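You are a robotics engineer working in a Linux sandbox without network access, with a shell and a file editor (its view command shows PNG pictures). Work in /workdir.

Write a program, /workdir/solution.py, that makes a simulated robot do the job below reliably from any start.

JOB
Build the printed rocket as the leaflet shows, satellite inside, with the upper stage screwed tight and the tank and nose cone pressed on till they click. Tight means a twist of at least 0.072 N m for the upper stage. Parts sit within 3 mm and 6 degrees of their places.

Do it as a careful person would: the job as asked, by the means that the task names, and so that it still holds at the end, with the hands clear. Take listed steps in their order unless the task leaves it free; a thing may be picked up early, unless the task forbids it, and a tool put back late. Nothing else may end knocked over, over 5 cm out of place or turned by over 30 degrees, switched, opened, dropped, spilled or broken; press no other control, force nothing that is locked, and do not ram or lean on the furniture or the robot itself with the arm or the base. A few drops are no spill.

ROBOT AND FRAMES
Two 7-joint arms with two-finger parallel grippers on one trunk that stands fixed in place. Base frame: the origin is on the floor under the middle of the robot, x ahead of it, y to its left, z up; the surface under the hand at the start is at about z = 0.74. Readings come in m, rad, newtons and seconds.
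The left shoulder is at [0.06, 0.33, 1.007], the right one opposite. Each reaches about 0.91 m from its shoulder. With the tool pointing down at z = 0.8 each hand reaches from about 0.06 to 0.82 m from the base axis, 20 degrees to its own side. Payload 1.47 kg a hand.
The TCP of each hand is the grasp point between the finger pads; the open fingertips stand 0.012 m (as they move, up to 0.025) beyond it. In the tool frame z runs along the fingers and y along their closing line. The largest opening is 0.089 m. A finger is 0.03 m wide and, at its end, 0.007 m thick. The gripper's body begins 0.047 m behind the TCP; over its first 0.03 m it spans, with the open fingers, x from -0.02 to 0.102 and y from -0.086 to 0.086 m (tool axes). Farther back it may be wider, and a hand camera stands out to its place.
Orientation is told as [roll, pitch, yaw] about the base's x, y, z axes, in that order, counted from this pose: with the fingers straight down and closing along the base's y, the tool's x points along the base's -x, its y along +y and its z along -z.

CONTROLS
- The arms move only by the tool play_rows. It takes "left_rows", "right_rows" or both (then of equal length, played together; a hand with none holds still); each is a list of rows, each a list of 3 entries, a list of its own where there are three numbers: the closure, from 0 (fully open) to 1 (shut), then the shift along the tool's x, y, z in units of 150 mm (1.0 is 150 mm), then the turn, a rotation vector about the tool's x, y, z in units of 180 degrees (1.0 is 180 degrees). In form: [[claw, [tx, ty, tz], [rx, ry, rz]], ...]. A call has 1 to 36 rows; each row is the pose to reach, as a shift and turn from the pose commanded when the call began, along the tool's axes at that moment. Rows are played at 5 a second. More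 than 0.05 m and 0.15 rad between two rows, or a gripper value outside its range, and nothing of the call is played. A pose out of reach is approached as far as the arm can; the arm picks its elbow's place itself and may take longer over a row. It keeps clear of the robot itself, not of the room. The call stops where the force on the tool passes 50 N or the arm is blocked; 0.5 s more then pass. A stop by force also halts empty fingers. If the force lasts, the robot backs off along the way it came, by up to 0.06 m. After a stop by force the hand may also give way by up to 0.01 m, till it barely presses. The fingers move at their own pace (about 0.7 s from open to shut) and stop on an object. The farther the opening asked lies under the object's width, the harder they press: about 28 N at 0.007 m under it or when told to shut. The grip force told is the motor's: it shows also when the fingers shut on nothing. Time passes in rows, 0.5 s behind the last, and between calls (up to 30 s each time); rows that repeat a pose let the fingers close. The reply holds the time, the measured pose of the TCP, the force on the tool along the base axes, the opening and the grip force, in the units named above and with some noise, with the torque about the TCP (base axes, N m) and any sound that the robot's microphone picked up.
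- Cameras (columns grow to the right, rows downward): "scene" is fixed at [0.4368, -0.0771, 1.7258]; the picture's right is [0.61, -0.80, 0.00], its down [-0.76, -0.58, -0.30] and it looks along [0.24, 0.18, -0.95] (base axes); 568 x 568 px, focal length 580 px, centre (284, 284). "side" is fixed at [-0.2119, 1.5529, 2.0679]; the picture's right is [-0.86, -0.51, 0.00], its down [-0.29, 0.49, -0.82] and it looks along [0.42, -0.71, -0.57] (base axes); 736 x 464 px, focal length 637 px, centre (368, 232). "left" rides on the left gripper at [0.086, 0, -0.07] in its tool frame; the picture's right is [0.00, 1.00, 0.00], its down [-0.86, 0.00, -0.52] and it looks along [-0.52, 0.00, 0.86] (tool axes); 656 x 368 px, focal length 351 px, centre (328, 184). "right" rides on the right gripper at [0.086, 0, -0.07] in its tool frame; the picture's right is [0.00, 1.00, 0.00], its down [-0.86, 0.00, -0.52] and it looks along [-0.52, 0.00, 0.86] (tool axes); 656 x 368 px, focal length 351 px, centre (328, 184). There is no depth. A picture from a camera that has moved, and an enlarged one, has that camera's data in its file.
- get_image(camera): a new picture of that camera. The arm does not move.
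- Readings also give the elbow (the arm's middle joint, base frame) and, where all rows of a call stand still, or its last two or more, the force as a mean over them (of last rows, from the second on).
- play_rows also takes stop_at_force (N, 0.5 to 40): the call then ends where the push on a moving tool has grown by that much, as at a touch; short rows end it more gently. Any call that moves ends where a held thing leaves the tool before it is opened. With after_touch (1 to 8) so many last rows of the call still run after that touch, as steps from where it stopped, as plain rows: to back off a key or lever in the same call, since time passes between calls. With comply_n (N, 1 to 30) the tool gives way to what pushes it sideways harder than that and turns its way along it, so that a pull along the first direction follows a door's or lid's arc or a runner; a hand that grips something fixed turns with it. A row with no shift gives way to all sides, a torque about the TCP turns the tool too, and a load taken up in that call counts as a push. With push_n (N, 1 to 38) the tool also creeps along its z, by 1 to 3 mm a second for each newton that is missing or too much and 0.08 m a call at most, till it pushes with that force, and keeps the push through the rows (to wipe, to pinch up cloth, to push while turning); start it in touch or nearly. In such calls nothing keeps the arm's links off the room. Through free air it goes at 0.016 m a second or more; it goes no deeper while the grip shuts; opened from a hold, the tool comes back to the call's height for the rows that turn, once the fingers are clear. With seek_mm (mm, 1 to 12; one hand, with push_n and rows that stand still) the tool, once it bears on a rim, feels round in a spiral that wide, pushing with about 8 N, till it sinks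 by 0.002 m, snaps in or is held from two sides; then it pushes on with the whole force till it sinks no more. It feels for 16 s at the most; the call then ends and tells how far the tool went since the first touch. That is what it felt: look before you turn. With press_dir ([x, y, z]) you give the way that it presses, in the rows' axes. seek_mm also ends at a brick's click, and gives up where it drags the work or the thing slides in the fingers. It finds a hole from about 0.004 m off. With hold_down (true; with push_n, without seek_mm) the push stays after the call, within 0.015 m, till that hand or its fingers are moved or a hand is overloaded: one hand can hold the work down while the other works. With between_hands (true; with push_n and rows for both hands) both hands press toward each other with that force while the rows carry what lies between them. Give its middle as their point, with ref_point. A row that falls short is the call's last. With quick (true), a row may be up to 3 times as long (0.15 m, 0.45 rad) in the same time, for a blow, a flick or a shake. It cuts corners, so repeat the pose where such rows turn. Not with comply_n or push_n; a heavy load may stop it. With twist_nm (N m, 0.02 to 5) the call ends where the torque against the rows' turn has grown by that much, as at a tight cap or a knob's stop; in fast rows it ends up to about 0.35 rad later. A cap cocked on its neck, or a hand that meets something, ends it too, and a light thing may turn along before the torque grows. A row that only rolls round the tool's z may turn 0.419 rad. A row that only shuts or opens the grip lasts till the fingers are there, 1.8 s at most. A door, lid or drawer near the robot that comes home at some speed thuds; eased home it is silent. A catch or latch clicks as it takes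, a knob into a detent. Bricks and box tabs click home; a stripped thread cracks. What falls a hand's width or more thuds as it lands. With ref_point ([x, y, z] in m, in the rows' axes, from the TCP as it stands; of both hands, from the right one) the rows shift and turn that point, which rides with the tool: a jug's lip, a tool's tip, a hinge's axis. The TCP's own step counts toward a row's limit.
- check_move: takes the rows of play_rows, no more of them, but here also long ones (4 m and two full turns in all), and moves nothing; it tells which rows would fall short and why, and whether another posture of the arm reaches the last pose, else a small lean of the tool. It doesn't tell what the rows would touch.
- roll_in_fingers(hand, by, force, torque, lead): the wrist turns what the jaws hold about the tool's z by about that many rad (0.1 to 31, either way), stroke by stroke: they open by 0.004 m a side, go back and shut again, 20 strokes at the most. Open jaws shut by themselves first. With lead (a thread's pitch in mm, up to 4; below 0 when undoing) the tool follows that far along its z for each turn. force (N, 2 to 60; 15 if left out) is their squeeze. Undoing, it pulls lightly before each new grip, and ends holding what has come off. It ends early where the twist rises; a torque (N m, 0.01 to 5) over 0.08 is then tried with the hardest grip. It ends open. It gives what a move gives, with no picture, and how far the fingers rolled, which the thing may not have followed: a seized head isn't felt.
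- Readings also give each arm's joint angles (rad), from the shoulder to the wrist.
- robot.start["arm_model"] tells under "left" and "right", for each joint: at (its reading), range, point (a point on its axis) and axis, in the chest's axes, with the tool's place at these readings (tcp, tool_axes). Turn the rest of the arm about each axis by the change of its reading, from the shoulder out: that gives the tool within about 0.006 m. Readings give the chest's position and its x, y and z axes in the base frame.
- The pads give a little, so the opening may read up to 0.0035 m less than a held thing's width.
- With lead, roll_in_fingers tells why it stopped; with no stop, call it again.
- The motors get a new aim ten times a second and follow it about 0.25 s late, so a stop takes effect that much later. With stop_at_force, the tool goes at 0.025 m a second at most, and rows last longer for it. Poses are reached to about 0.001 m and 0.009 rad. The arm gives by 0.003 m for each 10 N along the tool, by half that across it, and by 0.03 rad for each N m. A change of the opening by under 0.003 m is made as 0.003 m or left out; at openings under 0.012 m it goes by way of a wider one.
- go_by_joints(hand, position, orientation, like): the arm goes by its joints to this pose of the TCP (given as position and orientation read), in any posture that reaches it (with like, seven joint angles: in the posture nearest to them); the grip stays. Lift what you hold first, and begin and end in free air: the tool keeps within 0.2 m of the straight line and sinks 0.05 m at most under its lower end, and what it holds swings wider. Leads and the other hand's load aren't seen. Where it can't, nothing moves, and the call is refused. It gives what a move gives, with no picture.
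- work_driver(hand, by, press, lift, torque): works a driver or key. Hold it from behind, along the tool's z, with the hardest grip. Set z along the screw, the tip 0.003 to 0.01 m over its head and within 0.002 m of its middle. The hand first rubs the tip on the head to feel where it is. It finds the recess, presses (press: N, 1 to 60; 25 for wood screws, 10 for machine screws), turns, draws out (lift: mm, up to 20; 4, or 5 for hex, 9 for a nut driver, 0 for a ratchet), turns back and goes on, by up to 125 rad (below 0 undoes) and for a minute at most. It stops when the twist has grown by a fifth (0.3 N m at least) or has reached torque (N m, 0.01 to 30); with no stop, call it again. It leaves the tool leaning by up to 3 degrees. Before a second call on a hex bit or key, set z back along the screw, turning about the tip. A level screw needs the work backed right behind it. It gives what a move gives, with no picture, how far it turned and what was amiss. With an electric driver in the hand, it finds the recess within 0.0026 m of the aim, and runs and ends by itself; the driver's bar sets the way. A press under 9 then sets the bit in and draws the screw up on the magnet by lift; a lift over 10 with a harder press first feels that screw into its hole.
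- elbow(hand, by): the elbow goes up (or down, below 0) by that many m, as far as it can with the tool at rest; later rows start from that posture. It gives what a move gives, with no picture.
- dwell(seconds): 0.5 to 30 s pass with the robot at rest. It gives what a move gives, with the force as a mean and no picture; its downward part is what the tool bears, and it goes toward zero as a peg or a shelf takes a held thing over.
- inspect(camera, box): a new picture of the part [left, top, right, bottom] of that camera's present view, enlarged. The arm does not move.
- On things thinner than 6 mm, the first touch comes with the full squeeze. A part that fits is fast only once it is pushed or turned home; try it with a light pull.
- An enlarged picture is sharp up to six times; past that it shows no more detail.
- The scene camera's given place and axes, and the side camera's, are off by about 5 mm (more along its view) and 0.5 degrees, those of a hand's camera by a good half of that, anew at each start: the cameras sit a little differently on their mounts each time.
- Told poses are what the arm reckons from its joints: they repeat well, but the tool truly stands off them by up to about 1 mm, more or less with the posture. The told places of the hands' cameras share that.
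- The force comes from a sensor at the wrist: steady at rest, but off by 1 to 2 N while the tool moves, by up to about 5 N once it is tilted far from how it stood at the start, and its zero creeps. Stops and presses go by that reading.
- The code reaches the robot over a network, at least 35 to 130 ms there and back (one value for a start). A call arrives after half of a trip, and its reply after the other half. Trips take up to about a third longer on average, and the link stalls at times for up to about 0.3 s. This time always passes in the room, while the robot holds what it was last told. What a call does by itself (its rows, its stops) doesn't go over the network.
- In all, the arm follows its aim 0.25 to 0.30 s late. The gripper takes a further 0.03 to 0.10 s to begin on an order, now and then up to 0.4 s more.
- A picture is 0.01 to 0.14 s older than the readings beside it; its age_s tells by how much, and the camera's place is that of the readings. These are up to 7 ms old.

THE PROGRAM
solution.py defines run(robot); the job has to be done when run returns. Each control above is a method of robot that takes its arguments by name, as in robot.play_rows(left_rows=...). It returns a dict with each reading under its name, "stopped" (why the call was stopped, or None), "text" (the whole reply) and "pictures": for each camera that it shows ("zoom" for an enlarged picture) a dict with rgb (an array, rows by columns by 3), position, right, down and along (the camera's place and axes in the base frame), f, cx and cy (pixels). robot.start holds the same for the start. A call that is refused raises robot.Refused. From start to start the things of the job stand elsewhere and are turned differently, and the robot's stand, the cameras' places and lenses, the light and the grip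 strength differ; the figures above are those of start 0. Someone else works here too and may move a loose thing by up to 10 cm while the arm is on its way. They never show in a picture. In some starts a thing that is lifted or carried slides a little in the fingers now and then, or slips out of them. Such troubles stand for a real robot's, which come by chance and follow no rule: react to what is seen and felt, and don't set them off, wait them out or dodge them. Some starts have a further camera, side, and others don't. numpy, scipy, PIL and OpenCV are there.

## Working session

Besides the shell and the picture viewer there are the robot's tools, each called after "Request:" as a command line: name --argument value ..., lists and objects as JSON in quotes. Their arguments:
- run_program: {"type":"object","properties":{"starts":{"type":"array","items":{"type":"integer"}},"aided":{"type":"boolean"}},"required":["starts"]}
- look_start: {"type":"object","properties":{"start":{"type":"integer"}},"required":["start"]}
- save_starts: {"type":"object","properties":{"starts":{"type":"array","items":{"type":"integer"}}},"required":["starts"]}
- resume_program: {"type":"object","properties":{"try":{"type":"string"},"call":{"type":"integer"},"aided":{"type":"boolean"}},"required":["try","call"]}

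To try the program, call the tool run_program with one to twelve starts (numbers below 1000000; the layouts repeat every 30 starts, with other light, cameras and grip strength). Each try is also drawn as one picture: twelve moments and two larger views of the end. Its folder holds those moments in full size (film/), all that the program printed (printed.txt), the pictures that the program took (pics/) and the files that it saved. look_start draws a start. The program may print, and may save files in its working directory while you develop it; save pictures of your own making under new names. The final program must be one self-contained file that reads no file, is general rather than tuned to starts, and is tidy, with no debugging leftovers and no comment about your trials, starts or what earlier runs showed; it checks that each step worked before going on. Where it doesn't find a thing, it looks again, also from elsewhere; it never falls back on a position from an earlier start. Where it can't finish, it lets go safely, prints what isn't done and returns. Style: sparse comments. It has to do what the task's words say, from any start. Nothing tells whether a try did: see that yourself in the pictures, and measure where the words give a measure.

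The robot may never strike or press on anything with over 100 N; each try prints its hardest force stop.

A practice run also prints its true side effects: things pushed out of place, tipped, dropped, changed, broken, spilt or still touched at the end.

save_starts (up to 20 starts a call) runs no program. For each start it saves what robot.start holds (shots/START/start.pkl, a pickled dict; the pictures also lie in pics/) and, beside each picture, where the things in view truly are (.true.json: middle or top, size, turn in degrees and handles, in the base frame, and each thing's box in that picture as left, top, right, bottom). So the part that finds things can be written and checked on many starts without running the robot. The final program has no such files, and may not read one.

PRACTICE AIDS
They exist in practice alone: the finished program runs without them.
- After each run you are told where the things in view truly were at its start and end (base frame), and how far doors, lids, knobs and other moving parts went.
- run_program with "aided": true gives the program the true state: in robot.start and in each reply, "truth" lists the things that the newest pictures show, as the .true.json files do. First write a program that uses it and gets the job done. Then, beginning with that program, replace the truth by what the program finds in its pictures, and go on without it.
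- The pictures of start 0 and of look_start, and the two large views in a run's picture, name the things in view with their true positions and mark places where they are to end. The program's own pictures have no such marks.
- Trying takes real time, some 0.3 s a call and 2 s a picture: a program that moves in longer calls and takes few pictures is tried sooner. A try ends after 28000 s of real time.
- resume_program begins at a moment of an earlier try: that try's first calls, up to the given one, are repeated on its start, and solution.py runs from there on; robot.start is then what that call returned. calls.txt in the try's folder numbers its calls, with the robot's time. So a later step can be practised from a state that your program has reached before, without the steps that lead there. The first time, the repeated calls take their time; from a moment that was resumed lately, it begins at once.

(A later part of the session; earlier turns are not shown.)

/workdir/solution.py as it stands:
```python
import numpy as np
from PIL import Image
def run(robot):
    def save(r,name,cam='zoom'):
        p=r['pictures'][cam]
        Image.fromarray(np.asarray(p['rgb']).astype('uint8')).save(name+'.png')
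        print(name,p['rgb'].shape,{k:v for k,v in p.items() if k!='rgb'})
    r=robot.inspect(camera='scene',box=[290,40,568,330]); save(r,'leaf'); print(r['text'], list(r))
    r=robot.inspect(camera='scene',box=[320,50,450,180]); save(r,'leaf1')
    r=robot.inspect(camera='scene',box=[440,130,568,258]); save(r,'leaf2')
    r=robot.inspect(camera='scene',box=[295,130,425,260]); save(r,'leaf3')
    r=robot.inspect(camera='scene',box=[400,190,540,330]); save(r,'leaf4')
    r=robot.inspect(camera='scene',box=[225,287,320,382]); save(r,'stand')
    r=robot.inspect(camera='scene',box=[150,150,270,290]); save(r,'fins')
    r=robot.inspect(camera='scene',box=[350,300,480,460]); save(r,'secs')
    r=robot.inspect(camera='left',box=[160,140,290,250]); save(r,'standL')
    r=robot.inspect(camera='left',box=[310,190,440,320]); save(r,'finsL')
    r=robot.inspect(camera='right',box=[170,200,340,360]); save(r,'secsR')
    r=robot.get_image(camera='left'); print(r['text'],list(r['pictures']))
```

Request:
run_program --starts '[0]'

```text
start 0: the program ran to its end; ended at 4 s after 12 calls; force stops 0; side effects: none; picture: runs/003_start0/film.png
truly, at the start (base frame, m): rocket stand middle [0.598, 0.063, 0.783], turned 34.0 degrees; rocket fin middle [0.613, 0.316, 0.766], turned -90.0 degrees; rocket fin middle [0.697, 0.316, 0.766], turned -90.0 degrees; rocket fin middle [0.613, 0.226, 0.766], turned -90.0 degrees; rocket fin middle [0.697, 0.226, 0.766], turned -90.0 degrees; rocket booster middle [0.75, 0.32, 0.785], turned 0.0 degrees; rocket booster middle [0.75, 0.23, 0.785], turned 0.0 degrees; rocket collar middle [0.748, -0.209, 0.75], turned -86.0 degrees; model satellite middle [0.596, -0.172, 0.756], turned -86.0 degrees; fuel tank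 middle [0.738, -0.114, 0.786], turned -81.0 degrees; upper stage middle [0.64, -0.13, 0.764], turned 147.0 degrees; nose cone middle [0.621, -0.255, 0.763], turned 95.0 degrees; rocket section tray middle [0.679, -0.166, 0.747], turned -86.0 degrees; fin tray middle [0.675, 0.275, 0.748], turned -90.0 degrees
truly, at the end (base frame, m): rocket stand middle [0.598, 0.063, 0.783], turned 34.0 degrees; rocket fin middle [0.613, 0.316, 0.766], turned -90.0 degrees; rocket fin middle [0.697, 0.316, 0.766], turned -90.0 degrees; rocket fin middle [0.613, 0.226, 0.766], turned -90.0 degrees; rocket fin middle [0.697, 0.226, 0.766], turned -90.0 degrees; rocket booster middle [0.75, 0.32, 0.785], turned 0.0 degrees; rocket booster middle [0.75, 0.23, 0.785], turned 0.0 degrees; rocket collar middle [0.748, -0.209, 0.75], turned -86.0 degrees; model satellite middle [0.596, -0.172, 0.756], turned -86.0 degrees; fuel tank middle [0.738, -0.114, 0.786], turned -81.0 degrees; upper stage middle [0.64, -0.13, 0.764], turned 147.0 degrees; nose cone middle [0.621, -0.255, 0.763], turned 95.0 degrees; rocket section tray middle [0.679, -0.166, 0.747], turned -86.0 degrees; fin tray middle [0.675, 0.275, 0.748], turned -90.0 degrees
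    ]), 'down': array([-0.7594, -0.579 , -0.2968]), 'along': array([ 0.236 ,  0.18  , -0.9549]), 'f': 2532.4, 'cx': -157.3, 'cy': 1022.4, 'age_s': 0.078}
leaf2 (568, 568, 3) {'position': array([ 0.4368, -0.0771,  1.7258]), 'right': array([ 0.6064, -0.7952,  0.    ]), 'down': array([-0.7594, -0.579 , -0.2968]), 'along': array([ 0.236 ,  0.18  , -0.9549]), 'f': 2572.0, 'cx': -692.2, 'cy': 683.4, 'age_s': 0.067}
leaf3 (568, 568, 3) {'position': array([ 0.4368, -0.0771,  1.7258]), 'right': array([ 0.6064, -0.7952,  0.    ]), 'down': array([-0.7594, -0.579 , -0.2968]), 'along': array([ 0.236 ,  0.18  , -0.9549]), 'f': 2532.4, 'cx': -48.1, 'cy': 672.9, 'age_s': 0.123}
leaf4 (568, 568, 3) {'position': array([ 0.4368, -0.0771,  1.7258]), 'right': array([ 0.6064, -0.7952,  0.    ]), 'down': array([-0.7594, -0.579 , -0.2968]), 'along': array([ 0.236 ,  0.18  , -0.9549]), 'f': 2351.5, 'cx': -470.6, 'cy': 381.4, 'age_s': 0.076}
stand (568, 568, 3) {'position': array([ 0.4368, -0.0771,  1.7258]), 'right': array([ 0.6064, -0.7952,  0.    ]), 'down': array([-0.7594, -0.579 , -0.2968]), 'along': array([ 0.236 ,  0.18  , -0.9549]), 'f': 3465.4, 'cx': 352.8, 'cy': -17.9, 'age_s': 0.075}
fins (568, 568, 3) {'position': array([ 0.4368, -0.0771,  1.7258]), 'right': array([ 0.6064, -0.7952,  0.    ]), 'down': array([-0.7594, -0.579 , -0.2968]), 'along': array([ 0.236 ,  0.18  , -0.9549]), 'f': 2351.5, 'cx': 584.2, 'cy': 543.7, 'age_s': 0.115}
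secs (568, 568, 3) {'position': array([ 0.4368, -0.0771,  1.7258]), 'right': array([ 0.6064, -0.7952,  0.    ]), 'down': array([-0.7594, -0.579 , -0.2968]), 'along': array([ 0.236 ,  0.18  , -0.9549]), 'f': 2057.6, 'cx': -181.0, 'cy': -56.8, 'age_s': 0.068}
standL (368, 656, 3) {'position': array([0.3256, 0.21  , 1.1643]), 'right': array([5.0e-04, 1.0e+00, 1.3e-03]), 'down': array([ 0.8542, -0.0011,  0.52  ]), 'along': array([ 0.52  ,  0.0009, -0.8542]), 'f': 1175.0, 'cx': 672.6, 'cy': 147.2, 'age_s': 0.036}
finsL (368, 656, 3) {'position': array([0.3256, 0.21  , 1.1643]), 'right': array([5.0e-04, 1.0e+00, 1.3e-03]), 'down': array([ 0.8542, -0.0011,  0.52  ]), 'along': array([ 0.52  ,  0.0009, -0.8542]), 'f': 994.2, 'cx': 195.0, 'cy': -17.0, 'age_s': 0.033}
secsR (368, 656, 3) {'position': array([ 0.2966, -0.0791,  1.1254]), 'right': array([-0.e+00,  1.e+00, -8.e-04]), 'down': array([8.546e-01, 4.000e-04, 5.195e-01]), 'along': array([ 5.195e-01, -7.000e-04, -8.546e-01]), 'f': 807.8, 'cx': 495.9, 'cy': -36.8, 'age_s': 0.042}
taken ['left']
```

```bash
cd /workdir; ls -R runs/003_start0; cat runs/003_start0/calls.txt; head -c 1500 runs/003_start0/printed.txt
```

```text
runs/003_start0:
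calls.txt
film
film.png
fins.png
finsL.png
leaf.png
leaf1.png
leaf2.png
leaf3.png
leaf4.png
pics
printed.txt
secs.png
secsR.png
solution.py
stand.png
standL.png

runs/003_start0/film:
00_0s.png
01_0s.png
02_0s.png
03_0s.png
04_0s.png
05_0s.png
06_4s.png
07_4s.png
08_4s.png
09_4s.png
10_4s.png
11_4s.png

runs/003_start0/pics:
000_left.json
000_left.png
000_right.json
000_right.png
000_scene.json
000_scene.png
000_side.json
000_side.png
001_zoom.json
001_zoom.png
002_zoom.json
002_zoom.png
003_zoom.json
003_zoom.png
004_zoom.json
004_zoom.png
005_zoom.json
005_zoom.png
006_zoom.json
006_zoom.png
007_zoom.json
007_zoom.png
008_zoom.json
008_zoom.png
009_zoom.json
009_zoom.png
010_zoom.json
010_zoom.png
011_zoom.json
011_zoom.png
012_left.json
012_left.png
1 0.1 s inspect
2 0.5 s inspect
3 0.9 s inspect
4 1.3 s inspect
5 1.7 s inspect
6 2.1 s inspect
7 2.5 s inspect
8 3.0 s inspect
9 3.4 s inspect
10 3.7 s inspect
11 4.0 s inspect
12 4.4 s get_image
leaf (568, 568, 3) {'position': array([ 0.4368, -0.0771,  1.7258]), 'right': array([ 0.6064, -0.7952,  0.    ]), 'down': array([-0.7594, -0.579 , -0.2968]), 'along': array([ 0.236 ,  0.18  , -0.9549]), 'f': 1135.2, 'cx': 11.8, 'cy': 477.9, 'age_s': 0.088}
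1.96 times; it has an f, cx and cy of its own ['stopped', 'text', '1.96 times; it has an f, cx and cy of its own', 'pictures']
leaf1 (568, 568, 3) {'position': array([ 0.4368, -0.0771,  1.7258]), 'right': array([ 0.6064, -0.7952,  0.    ]), 'down': array([-0.7594, -0.579 , -0.2968]), 'along': array([ 0.236 ,  0.18  , -0.9549]), 'f': 2532.4, 'cx': -157.3, 'cy': 1022.4, 'age_s': 0.078}
leaf2 (568, 568, 3) {'position': array([ 0.4368, -0.0771,  1.7258]), 'right': array([ 0.6064, -0.7952,  0.    ]), 'down': array([-0.7594, -0.579 , -0.2968]), 'along': array([ 0.236 ,  0.18  , -0.9549]), 'f': 2572.0, 'cx': -692.2, 'cy': 683.4, 'age_s': 0.067}
leaf3 (568, 568, 3) {'position': array([ 0.4368, -0.0771,  1.7258]), 'right': array([ 0.6064, -0.7952,  0.    ]), 'down': array([-0.7594, -0.579 , -0.2968]), 'along': array([ 0.236 ,  0.18  , -0.9549]), 'f': 2532.4, 'cx': -48.1, 'cy': 672.9, 'age_s': 0.123}
leaf4 (568, 568, 3) {'position': array([ 0.4368, -0.0771,  1.7258]), 'right': array([ 0.6064, -0.7952,  0.    ]), 'down': array([-0.7594, -0.579 , -0.2968]), 'along': array([ 0.236 ,  0.18  , -0.9549]), 'f': 2351.5, 'cx': -470.6, 'cy': 381.4, 'age_s': 0.076}
stand (568, 568, 3) {'position': array([ 0.4368, -0.0771,  1.7258]), 'right': arr
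```

View /workdir/runs/003_start0/leaf.png

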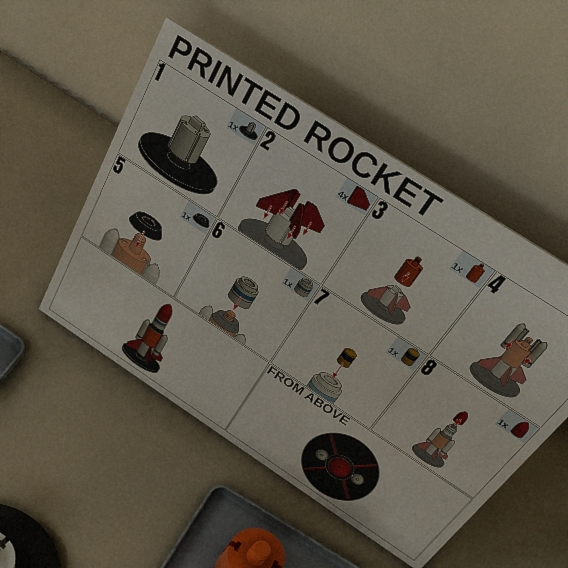

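View /workdir/runs/003_start0/leaf1.png

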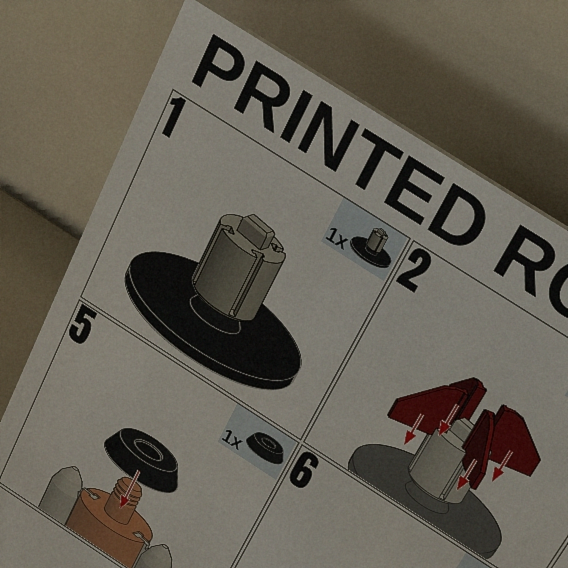

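View /workdir/runs/003_start0/stand.png

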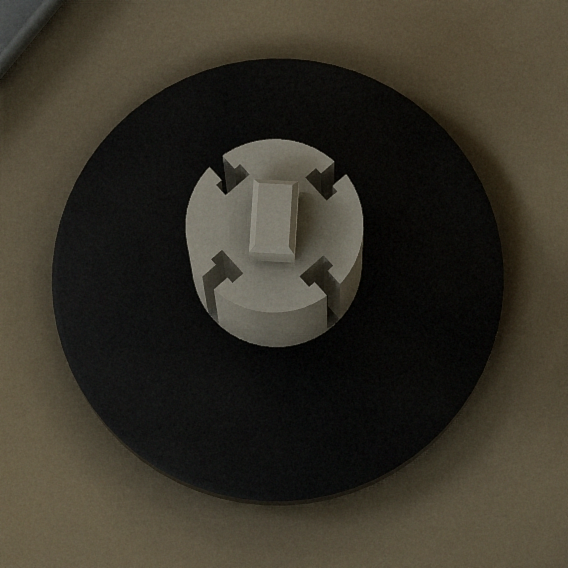

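View /workdir/runs/003_start0/fins.png

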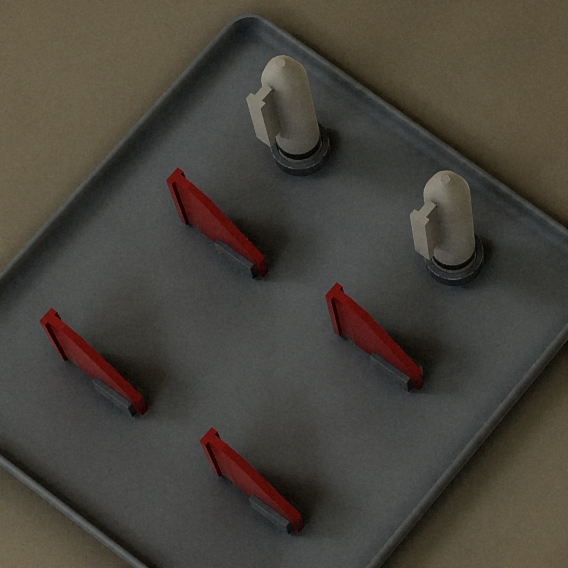

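View /workdir/runs/003_start0/secs.png

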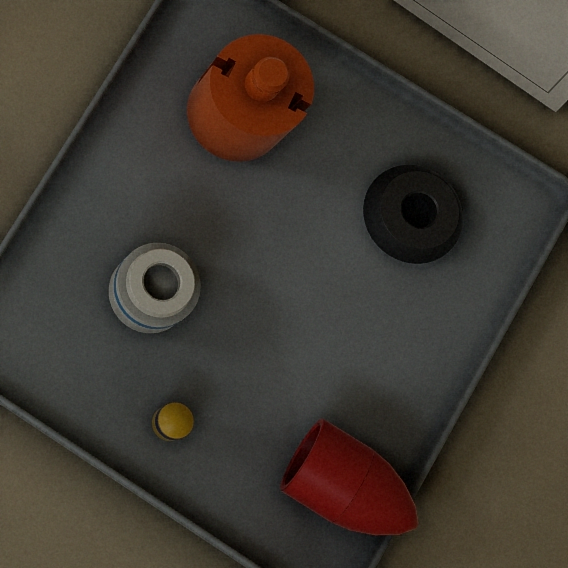

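View /workdir/runs/003_start0/leaf2.png

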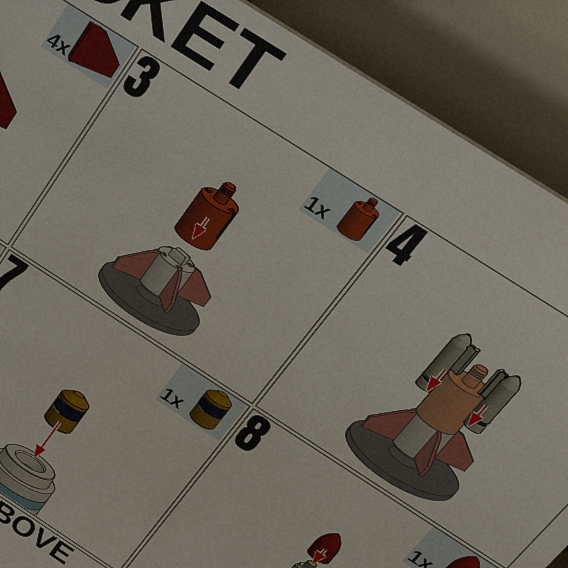

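View /workdir/runs/003_start0/leaf3.png

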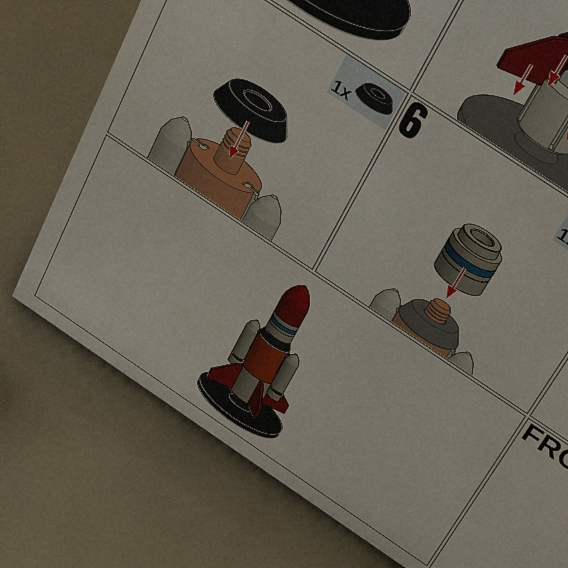

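View /workdir/runs/003_start0/leaf4.png

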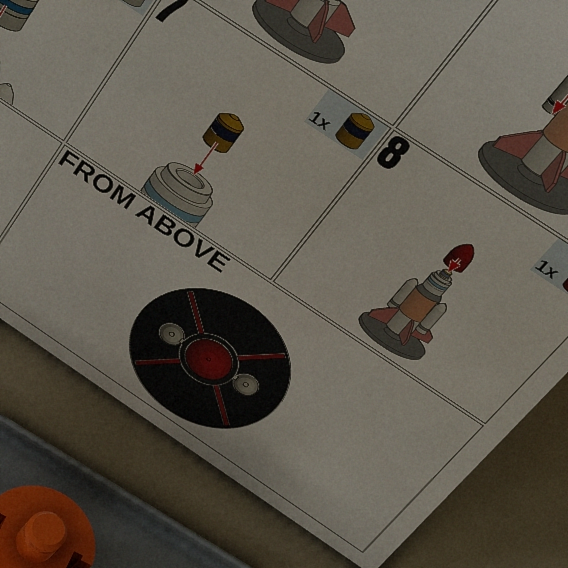

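View /workdir/runs/003_start0/secsR.png

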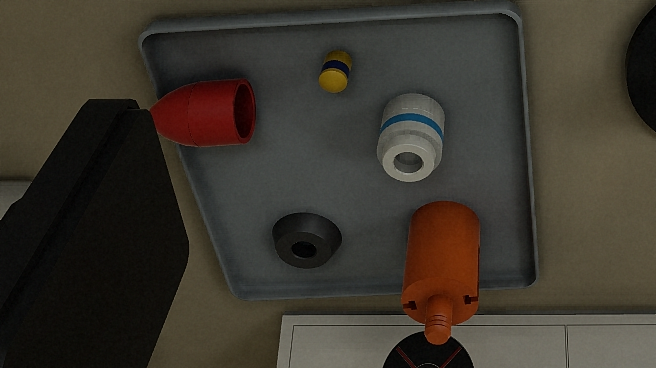

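View /workdir/runs/003_start0/finsL.png

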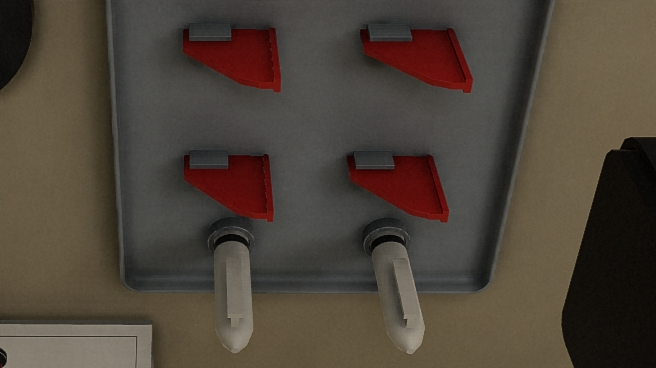

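```bash
cd /workdir; cat > mont.py <<'E'
import sys
from PIL import Image, ImageDraw
def mont(files,out,cols,scale=1.0,labels=None):
    ims=[Image.open(f).convert('RGB') if isinstance(f,str) else f for f in files]
    w=int(max(i.width for i in ims)*scale);h=int(max(i.height for i in ims)*scale)
    rows=(len(ims)+cols-1)//cols
    M=Image.new('RGB',(w*cols,h*rows))
    for k,i in enumerate(ims):
        j=i.resize((int(i.width*scale),int(i.height*scale)),Image.LANCZOS)
        ImageDraw.Draw(j).text((3,3),labels[k] if labels else (files[k][-34:] if isinstance(files[k],str) else str(k)),fill=(255,255,0))
        M.paste(j,((k%cols)*w,(k//cols)*h))
    M.save(out)
if __name__=='__main__':
    mont(sys.argv[4:],sys.argv[1],int(sys.argv[2]),float(sys.argv[3]))
E
mkdir -p v; python3 mont.py v/m1.png 4 0.8 $(for s in 0 1 2 3 4 5 6 7 8 9 10 11; do echo shots/$s/pics/000_scene.png; done)
python3 mont.py v/m2.png 4 0.8 $(for s in 12 13 14 15 16 17 18 19 20 21 22 23; do echo shots/$s/pics/000_scene.png; done)
for s in $(seq 0 29); do cat shots/$s/pics/000_scene.json; echo; done;  for s in 0 1 2 3 4 5; do cat shots/$s/pics/000_left.json; echo; done
```

```text
{"position": [0.4368, -0.0771, 1.7258], "right": [0.6064, -0.7952, 0.0], "down": [-0.7594, -0.579, -0.2968], "along": [0.236, 0.18, -0.9549], "f": 579.6, "cx": 284.0, "cy": 284.0, "age_s": 0.112}
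{"position": [0.3471, -0.0754, 1.7205], "right": [-0.0924, -0.9957, 0.0], "down": [-0.9705, 0.0901, -0.2236], "along": [0.2227, -0.0207, -0.9747], "f": 708.8, "cx": 284.0, "cy": 284.0, "age_s": 0.02}
{"position": [0.5954, 0.1538, 1.7423], "right": [-1.0, 0.0004, 0.0], "down": [0.0004, 0.9956, -0.0942], "along": [0.0, -0.0942, -0.9956], "f": 599.0, "cx": 284.0, "cy": 284.0, "age_s": 0.025}
{"position": [0.3425, 0.3306, 1.8545], "right": [-0.6004, -0.7997, 0.0], "down": [-0.7484, 0.5619, -0.3525], "along": [0.2819, -0.2116, -0.9358], "f": 780.3, "cx": 284.0, "cy": 284.0, "age_s": 0.019}
{"position": [0.3885, -0.0272, 1.7569], "right": [-0.0449, -0.999, 0.0], "down": [-0.9832, 0.0442, -0.1772], "along": [0.177, -0.008, -0.9842], "f": 738.0, "cx": 284.0, "cy": 284.0, "age_s": 0.086}
{"position": [0.366, -0.1092, 1.8556], "right": [0.497, -0.8677, 0.0], "down": [-0.8231, -0.4715, -0.3164], "along": [0.2746, 0.1573, -0.9486], "f": 741.4, "cx": 284.0, "cy": 284.0, "age_s": 0.022}
{"position": [0.3585, 0.109, 1.9049], "right": [-0.2091, -0.9779, 0.0], "down": [-0.9509, 0.2034, -0.2334], "along": [0.2283, -0.0488, -0.9724], "f": 780.3, "cx": 284.0, "cy": 284.0, "age_s": 0.103}
{"position": [0.5341, 0.2437, 1.9087], "right": [-0.8582, -0.5133, 0.0], "down": [-0.5041, 0.843, -0.1876], "along": [0.0963, -0.161, -0.9823], "f": 780.3, "cx": 284.0, "cy": 284.0, "age_s": 0.024}
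{"position": [0.3131, 0.4224, 1.8825], "right": [-0.8404, -0.542, 0.0], "down": [-0.4775, 0.7404, -0.4731], "along": [0.2564, -0.3976, -0.881], "f": 780.3, "cx": 284.0, "cy": 284.0, "age_s": 0.02}
{"position": [0.4296, 0.1485, 1.7178], "right": [-0.5553, -0.8316, 0.0], "down": [-0.789, 0.5269, -0.3159], "along": [0.2627, -0.1755, -0.9488], "f": 737.7, "cx": 284.0, "cy": 284.0, "age_s": 0.082}
{"position": [0.3935, 0.171, 1.7137], "right": [-0.5187, -0.8549, 0.0], "down": [-0.8353, 0.5068, -0.2129], "along": [0.182, -0.1104, -0.9771], "f": 663.1, "cx": 284.0, "cy": 284.0, "age_s": 0.066}
{"position": [0.4024, -0.2834, 1.6643], "right": [0.8967, -0.4426, 0.0], "down": [-0.4054, -0.8215, -0.4009], "along": [0.1774, 0.3595, -0.9161], "f": 612.9, "cx": 284.0, "cy": 284.0, "age_s": 0.046}
{"position": [0.4398, -0.1261, 1.7431], "right": [0.5986, -0.801, 0.0], "down": [-0.7849, -0.5866, -0.1995], "along": [0.1598, 0.1194, -0.9799], "f": 604.8, "cx": 284.0, "cy": 284.0, "age_s": 0.053}
{"position": [0.3688, 0.1048, 1.7215], "right": [-0.508, -0.8614, 0.0], "down": [-0.8342, 0.492, -0.2489], "along": [0.2144, -0.1265, -0.9685], "f": 651.8, "cx": 284.0, "cy": 284.0, "age_s": 0.107}
{"position": [0.3459, 0.1027, 1.75], "right": [-0.1079, -0.9942, 0.0], "down": [-0.9682, 0.1051, -0.2269], "along": [0.2255, -0.0245, -0.9739], "f": 754.0, "cx": 284.0, "cy": 284.0, "age_s": 0.097}
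{"position": [0.2582, -0.0068, 1.7059], "right": [-0.1058, -0.9944, 0.0], "down": [-0.9386, 0.0999, -0.3301], "along": [0.3283, -0.0349, -0.9439], "f": 779.0, "cx": 284.0, "cy": 284.0, "age_s": 0.021}
{"position": [0.302, -0.2972, 1.834], "right": [0.7854, -0.619, 0.0], "down": [-0.5535, -0.7023, -0.4476], "along": [0.2771, 0.3515, -0.8942], "f": 777.4, "cx": 284.0, "cy": 284.0, "age_s": 0.106}
{"position": [0.3538, 0.2228, 1.7018], "right": [-0.6117, -0.7911, 0.0], "down": [-0.748, 0.5784, -0.3255], "along": [0.2575, -0.1991, -0.9455], "f": 647.3, "cx": 284.0, "cy": 284.0, "age_s": 0.133}
{"position": [0.3618, 0.1066, 1.7435], "right": [-0.1283, -0.9917, 0.0], "down": [-0.9708, 0.1256, -0.2044], "along": [0.2027, -0.0262, -0.9789], "f": 705.9, "cx": 284.0, "cy": 284.0, "age_s": 0.084}
{"position": [0.6281, 0.0548, 1.7487], "right": [0.7624, 0.6472, 0.0], "down": [0.6428, -0.7572, -0.1157], "along": [-0.0748, 0.0882, -0.9933], "f": 597.0, "cx": 284.0, "cy": 284.0, "age_s": 0.087}
{"position": [0.3401, -0.0763, 1.8592], "right": [0.5616, -0.8274, 0.0], "down": [-0.794, -0.539, -0.2812], "along": [0.2327, 0.1579, -0.9596], "f": 736.0, "cx": 284.0, "cy": 284.0, "age_s": 0.087}
{"position": [0.2577, -0.2307, 1.8113], "right": [0.4556, -0.8902, 0.0], "down": [-0.7969, -0.4078, -0.4456], "along": [0.3967, 0.203, -0.8952], "f": 688.8, "cx": 284.0, "cy": 284.0, "age_s": 0.028}
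{"position": [0.3666, -0.1425, 1.7093], "right": [0.5786, -0.8156, 0.0], "down": [-0.7781, -0.552, -0.2998], "along": [0.2445, 0.1734, -0.954], "f": 638.6, "cx": 284.0, "cy": 284.0, "age_s": 0.106}
{"position": [0.3035, -0.1675, 2.0072], "right": [0.5542, -0.8324, 0.0], "down": [-0.772, -0.514, -0.3739], "along": [0.3112, 0.2072, -0.9275], "f": 780.3, "cx": 284.0, "cy": 284.0, "age_s": 0.071}
{"position": [0.1157, -0.1361, 2.1634], "right": [0.277, -0.9609, 0.0], "down": [-0.8948, -0.258, -0.3643], "along": [0.35, 0.1009, -0.9313], "f": 780.3, "cx": 284.0, "cy": 284.0, "age_s": 0.112}
{"position": [0.3461, 0.0636, 1.7211], "right": [-0.5348, -0.845, 0.0], "down": [-0.8121, 0.514, -0.2764], "along": [0.2335, -0.1478, -0.961], "f": 643.0, "cx": 284.0, "cy": 284.0, "age_s": 0.059}
{"position": [0.363, 0.2197, 1.7294], "right": [-0.5996, -0.8003, 0.0], "down": [-0.7717, 0.5781, -0.2651], "along": [0.2122, -0.1589, -0.9642], "f": 657.8, "cx": 284.0, "cy": 284.0, "age_s": 0.039}
{"position": [0.4026, -0.2061, 1.6944], "right": [0.8384, -0.5451, 0.0], "down": [-0.4963, -0.7633, -0.4137], "along": [0.2255, 0.3468, -0.9104], "f": 658.1, "cx": 284.0, "cy": 284.0, "age_s": 0.03}
{"position": [0.2573, 0.2333, 1.8597], "right": [-0.5035, -0.864, 0.0], "down": [-0.7962, 0.4639, -0.3884], "along": [0.3355, -0.1955, -0.9215], "f": 780.3, "cx": 284.0, "cy": 284.0, "age_s": 0.039}
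{"position": [0.4507, -0.0006, 1.7649], "right": [0.4289, -0.9033, 0.0], "down": [-0.8869, -0.4211, -0.1897], "along": [0.1714, 0.0814, -0.9818], "f": 626.6, "cx": 284.0, "cy": 284.0, "age_s": 0.051}
{"position": [0.3256, 0.21, 1.1643], "right": [0.0006, 1.0, 0.0012], "down": [0.8541, -0.0011, 0.52], "along": [0.52, 0.0008, -0.8541], "f": 351.2, "cx": 328.0, "cy": 184.0, "age_s": 0.038}
{"position": [0.3629, 0.1128, 1.1039], "right": [-0.0007, 1.0, -0.0001], "down": [0.8556, 0.0006, 0.5177], "along": [0.5177, 0.0003, -0.8556], "f": 351.2, "cx": 328.0, "cy": 184.0, "age_s": 0.048}
{"position": [0.4017, 0.256, 1.0913], "right": [-0.0005, 1.0, -0.001], "down": [0.8559, 0.001, 0.5172], "along": [0.5172, -0.0005, -0.8559], "f": 351.2, "cx": 328.0, "cy": 184.0, "age_s": 0.045}
{"position": [0.2315, 0.6357, 1.0869], "right": [-0.0022, 1.0, -0.0016], "down": [0.8561, 0.0027, 0.5169], "along": [0.5169, -0.0002, -0.8561], "f": 351.2, "cx": 328.0, "cy": 184.0, "age_s": 0.042}
{"position": [0.3439, 0.1712, 1.0976], "right": [-0.0003, 1.0, -0.0008], "down": [0.8563, 0.0007, 0.5164], "along": [0.5164, -0.0005, -0.8563], "f": 351.2, "cx": 328.0, "cy": 184.0, "age_s": 0.017}
{"position": [0.3751, 0.2319, 1.1109], "right": [0.0001, 1.0, -0.0003], "down": [0.8557, 0.0001, 0.5174], "along": [0.5174, -0.0003, -0.8557], "f": 351.2, "cx": 328.0, "cy": 184.0, "age_s": 0.044}
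```

View /workdir/v/m1.png

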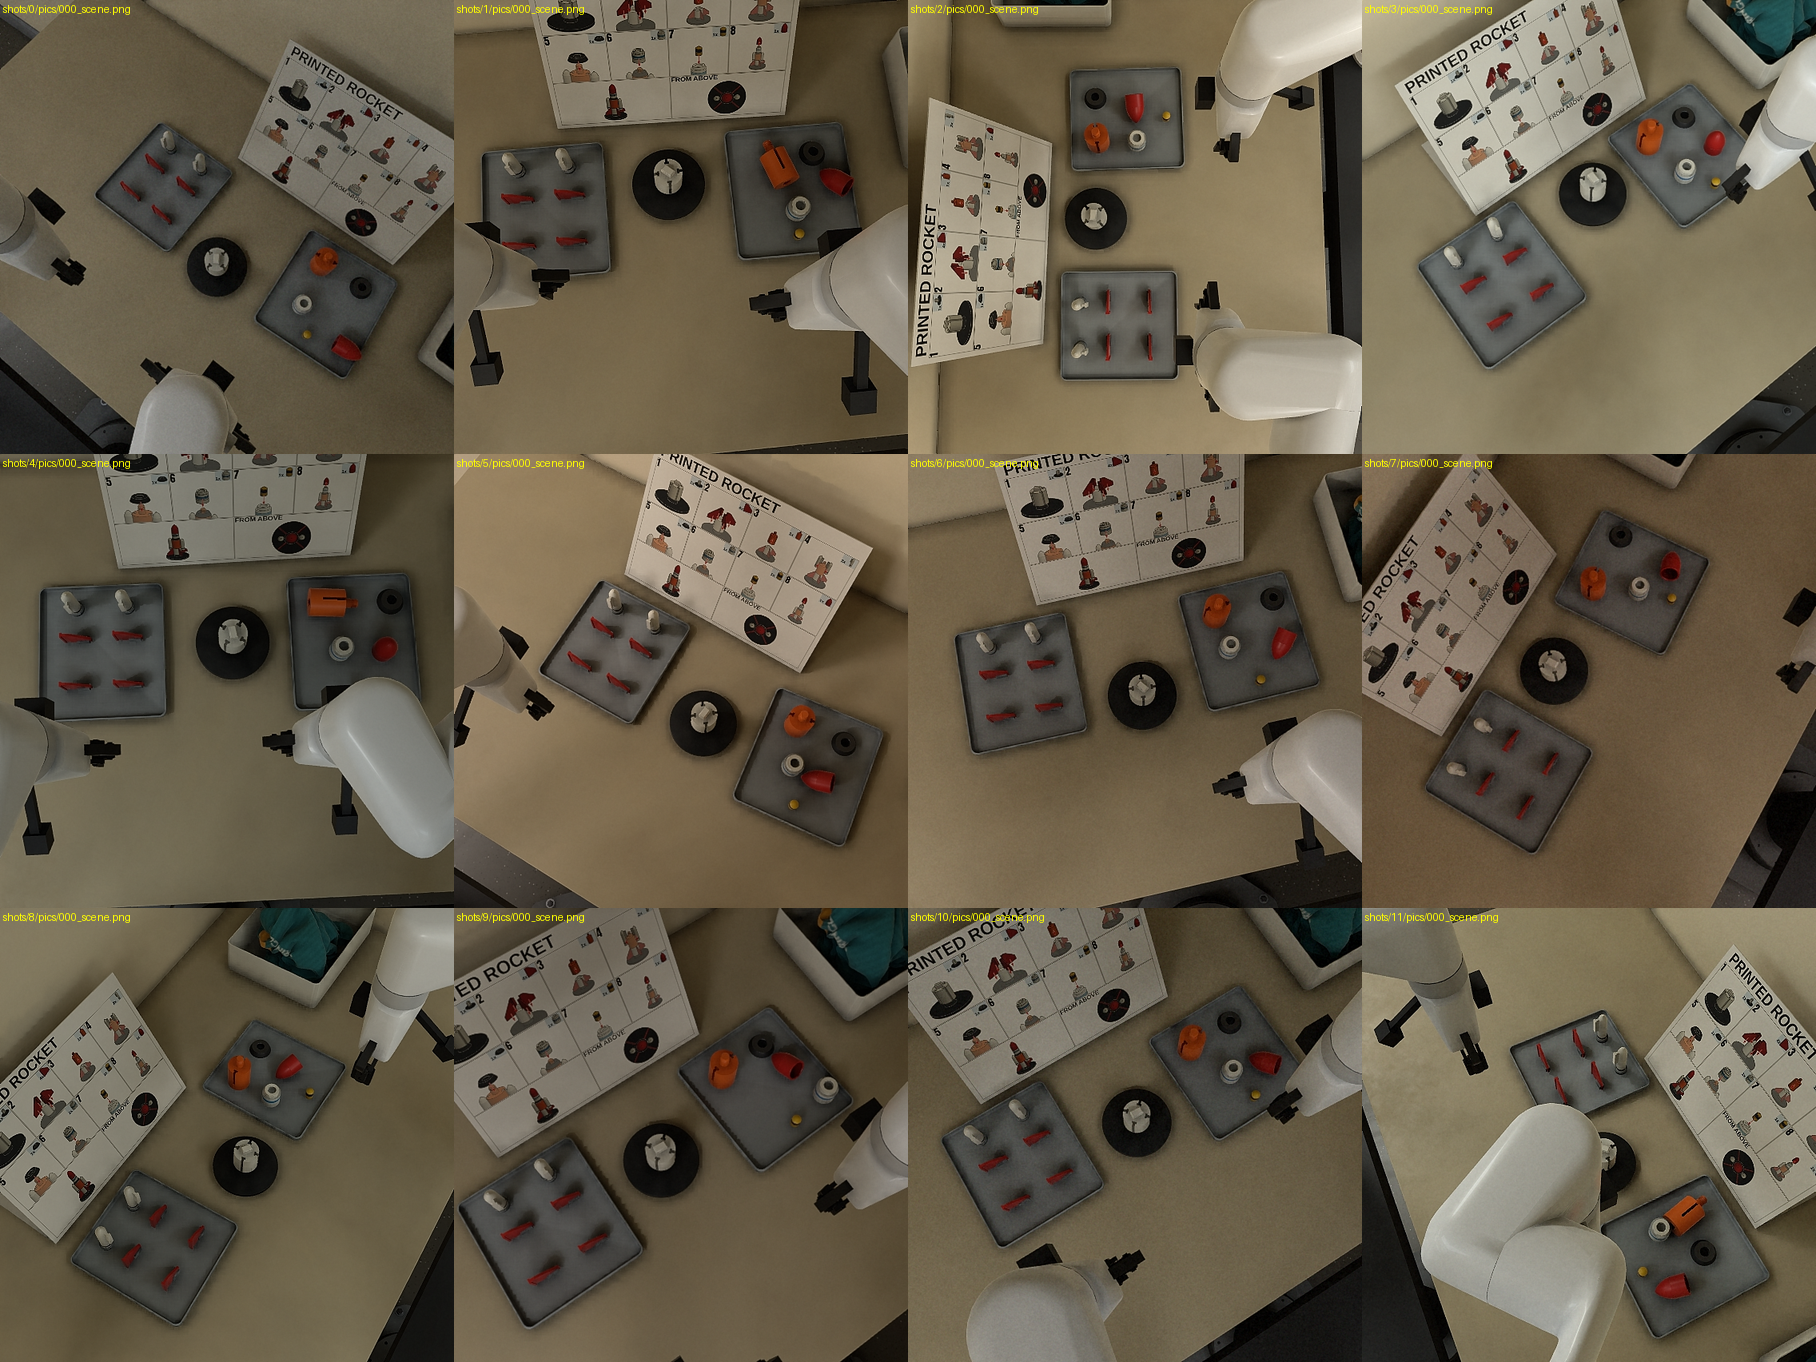

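View /workdir/v/m2.png

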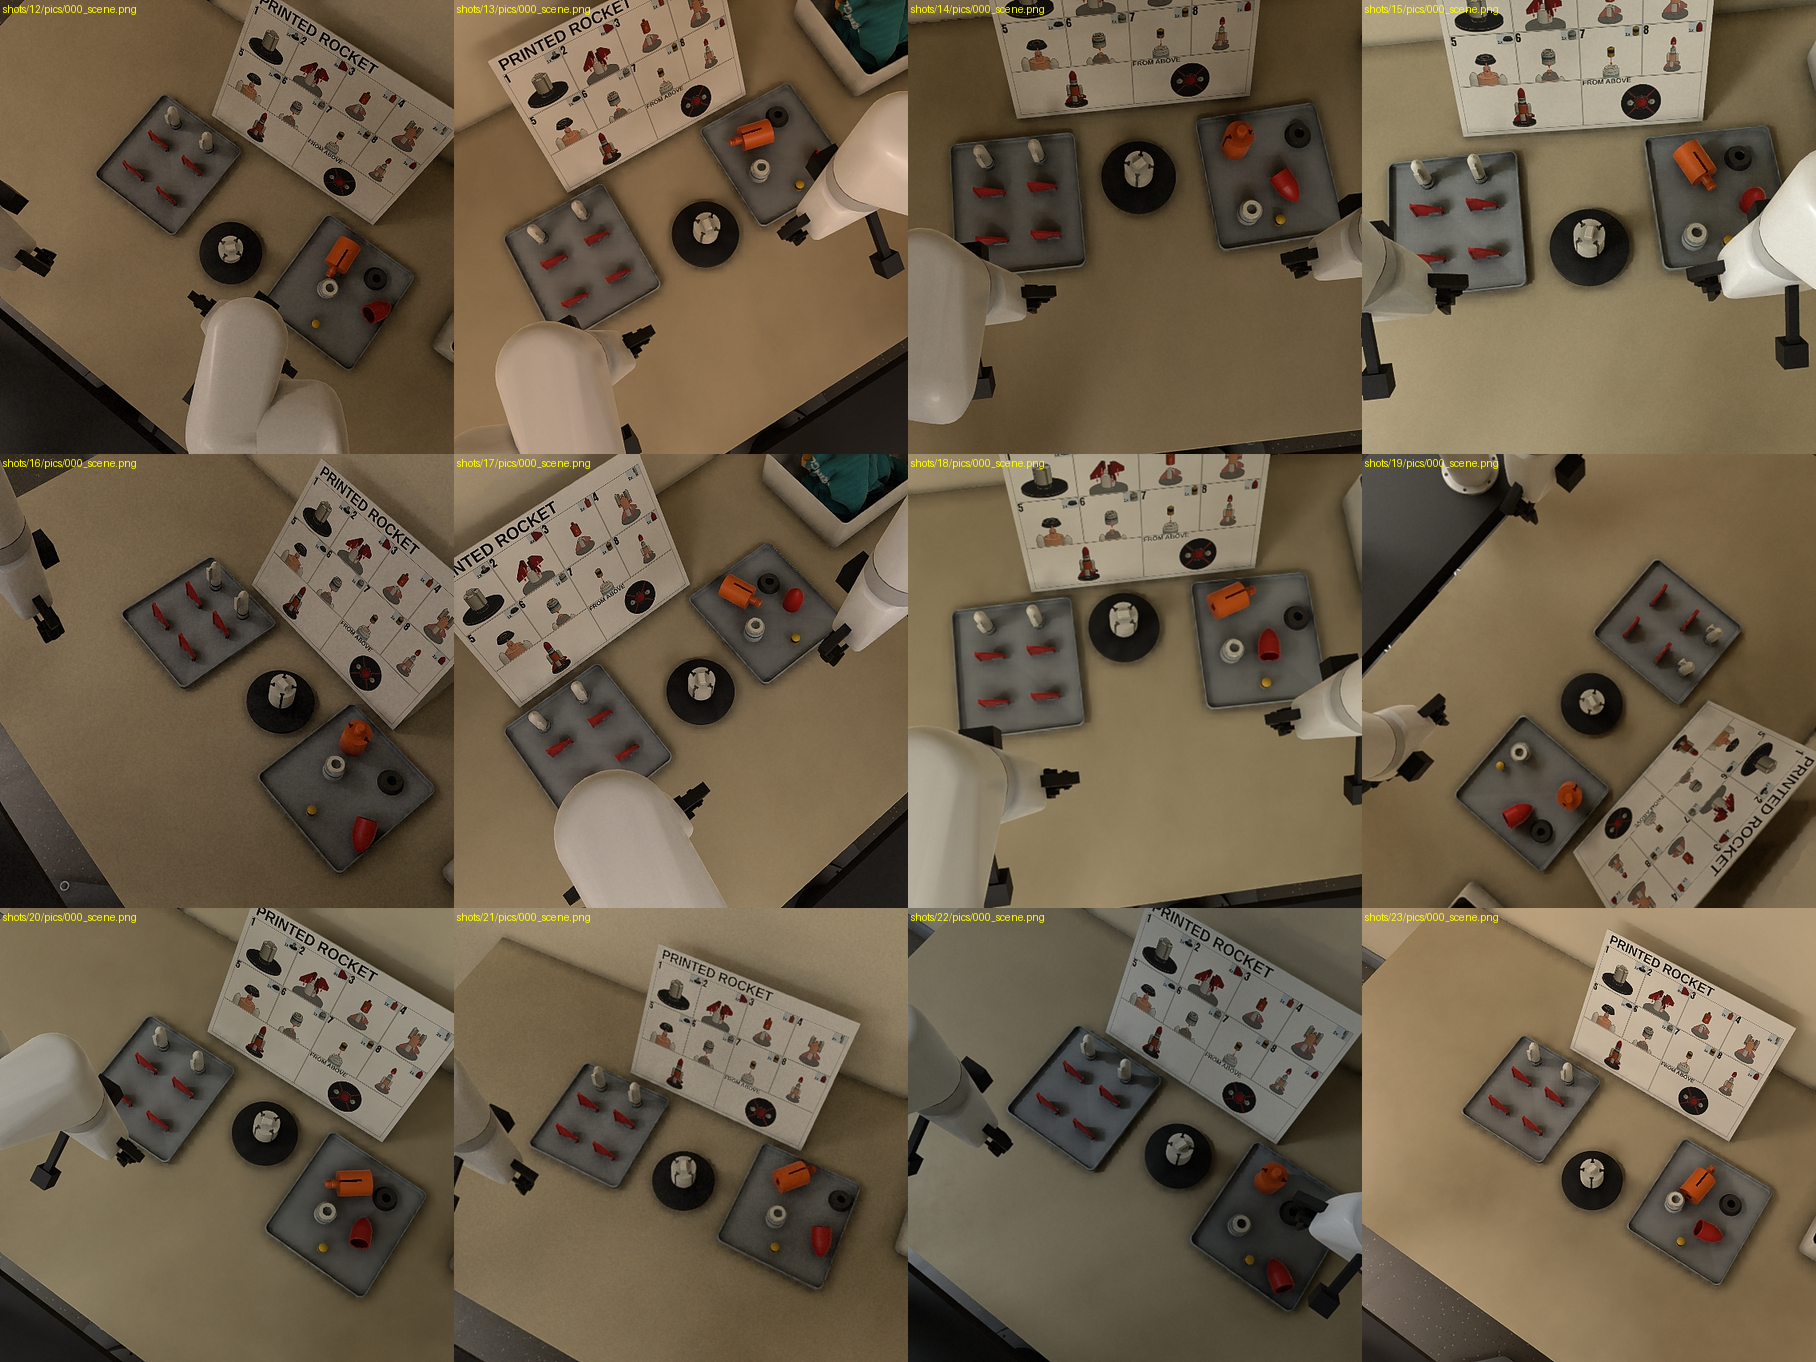

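```bash
cd /workdir; mkdir -p dev
cat > dev/base0.py <<'E'
import numpy as np, cv2, pickle, time
from scipy.spatial.transform import Rotation as Rot
from PIL import Image
R0=np.diag([-1.,1,-1])
def rot(v): return Rot.from_rotvec(v).as_matrix()
def rz(a): return rot([0,0,a])
def down(yaw,pitch=0): return rz(yaw)@R0@rot([0,pitch,0])
class A:
    def __init__(s,robot):
        s.r=robot; s.last=robot.start; s.claw={'left':0,'right':0}; s.shots={}
    def call(s,name,**k):
        t=time.time()
        r=getattr(s.r,name)(**k)
        if 'left_position' in r or 'right_position' in r: s.last={**s.last,**r}
        s.dt=time.time()-t
        return r
    def pose(s,h):
        return np.array(s.last[h+'_position']), Rot.from_euler('xyz',s.last[h+'_orientation']).as_matrix()@R0
    def move(s,h,p,R=None,claw=None,step=.04,hold=0,**k):
        p0,Ra=s.pose(h)
        if R is None: R=Ra
        if claw is not None: s.claw[h]=claw
        d=Ra.T@(np.array(p)-p0); w=Rot.from_matrix(Ra.T@R).as_rotvec()
        n=max(1,int(np.ceil(max(np.linalg.norm(d)/step,np.linalg.norm(w)/.14))))
        rows=[[s.claw[h],list(d*i/n/.15),list(w*i/n/np.pi)] for i in range(1,n+1)]
        rows+=[rows[-1]]*hold
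        return s.call('play_rows',**{h+'_rows':rows},**k)
    def joints(s,h,p,R,like=None):
        k={} if like is None else {'like':list(like)}
        return s.call('go_by_joints',hand=h,position=list(map(float,p)),orientation=list(Rot.from_matrix(R@R0).as_euler('xyz')),**k)
    def campose(s,h):
        p,R=s.pose(h)
        return p+R@[.086,0,-.07], R@np.array([[0,1,0],[-.856,0,-.517],[-.517,0,.856]]).T
    def zoom(s,h,c,rad,name):
        if h in('left','right'):
            o,C=s.campose(h); f,cx,cy=351.2,328,184
        else:
            q=s.r.start['pictures'][h]; o=q['position']; C=np.array([q['right'],q['down'],q['along']]).T; f,cx,cy=q['f'],q['cx'],q['cy']
        q=C.T@(np.array(c)-o); u=cx+f*q[0]/q[2]; v=cy+f*q[1]/q[2]; r=f*rad/q[2]
        box=[int(max(0,u-r)),int(max(0,v-r)),int(min(2*cx,u+r)),int(min(2*cy,v+r))]
        r=s.call('inspect',camera=h,box=box)
        s.keep(r['pictures']['zoom'],name,h)
    def full(s,h,name):
        s.keep(s.call('get_image',camera=h)['pictures'][h],name,h)
    def keep(s,p,name,h):
        p=dict(p); p['cam']=h
        if h in('left','right'): p['tool']=s.pose(h); p['width']=s.last[h+'_width']
        s.shots[name]=p
        Image.fromarray(np.asarray(p['rgb'])).save(name+'.png')
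        pickle.dump(s.shots,open('shots.pkl','wb'))
    def view(s,h,c,yaw,dist,pitch=0,side=0):
        R=down(yaw,pitch); al=R@[-.517,0,.856]
        p=np.array(c)-al*dist-R@[.086,0,-.07]
        return p,R
E
cat > dev/e1.py <<'E'
def run(robot):
    a=A(robot)
    import os; print(os.getcwd(), os.path.exists('/workdir/dev/base0.py'))
    print(robot.start.get('truth'))
    S=np.array([.598,.063,.815])
    r=a.move('right',[.38,-.35,1.05]); print(r['text'],list(r),a.dt)
    for i,(yaw,dist) in enumerate([(0,.16),(.8,.16),(1.57,.16),(2.4,.19),(3.9,.19),(4.7,.16)]):
        p,R=a.view('left',S,yaw,dist)
        try: r=a.move('left',p+[0,0,0],R)
        except robot.Refused as e: print(e); continue
        print(r['stopped'],p,r['left_position'],r['left_orientation'],r['left_joint angles'],r['time'],a.dt)
        a.zoom('left',S,.03,f'stand{i}'); print(a.dt)
        if i in(0,2): a.full('left',f'standfull{i}')
    F=np.array([.613,.226,.766])
    a.move('left',a.pose('left')[0]+[0,0,.05])
    for i,(yaw,dist) in enumerate([(4.7,.17),(3.9,.19),(2.4,.19),(1.57,.17),(.8,.17),(0,.17)]):
        p,R=a.view('left',F,yaw,dist)
        r=a.move('left',p,R)
        print(r['stopped'],p,r['left_position'],r['left_orientation'],r['left_joint angles'],r['time'],a.dt)
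        a.zoom('left',F,.03,f'fin{i}')
    B=np.array([.75,.23,.785])
    for i,(yaw,dist) in enumerate([(0.1,.19),(.7,.19),(1.2,.19)]):
        p,R=a.view('left',B,yaw,dist)
        r=a.move('left',p,R)
        print(r['stopped'],p,r['left_position'],r['left_orientation'],r['left_joint angles'],r['time'],a.dt)
        a.zoom('left',B,.036,f'boost{i}')
    a.move('left',[.45,.35,1.0],down(.3))
    for nm,c,rad in [('tank',[.738,-.114,.80],.04),('collar',[.748,-.209,.75],.028),('upper',[.64,-.13,.764],.03),('sat',[.596,-.172,.756],.02),('cone',[.621,-.255,.763],.035)]:
        for i,yaw in enumerate([0,-.9]):
            p,R=a.view('right',c,yaw,.2)
            r=a.move('right',p,R)
            print(r['stopped'],p,r['right_position'],r['right_orientation'],r['right_joint angles'],r['time'],a.dt)
            a.zoom('right',c,rad,f'{nm}{i}')
    a.move('right',[.45,-.2,1.0],down(0))
    a.zoom('side',[.45,.35,1.1],.22,'grip')
    print(robot.check_move(right_rows=[[0,[-3,0,0],[0,0,0]]])['text'])
E
cat dev/base0.py dev/e1.py > solution.py
```

```text
(no output)
```

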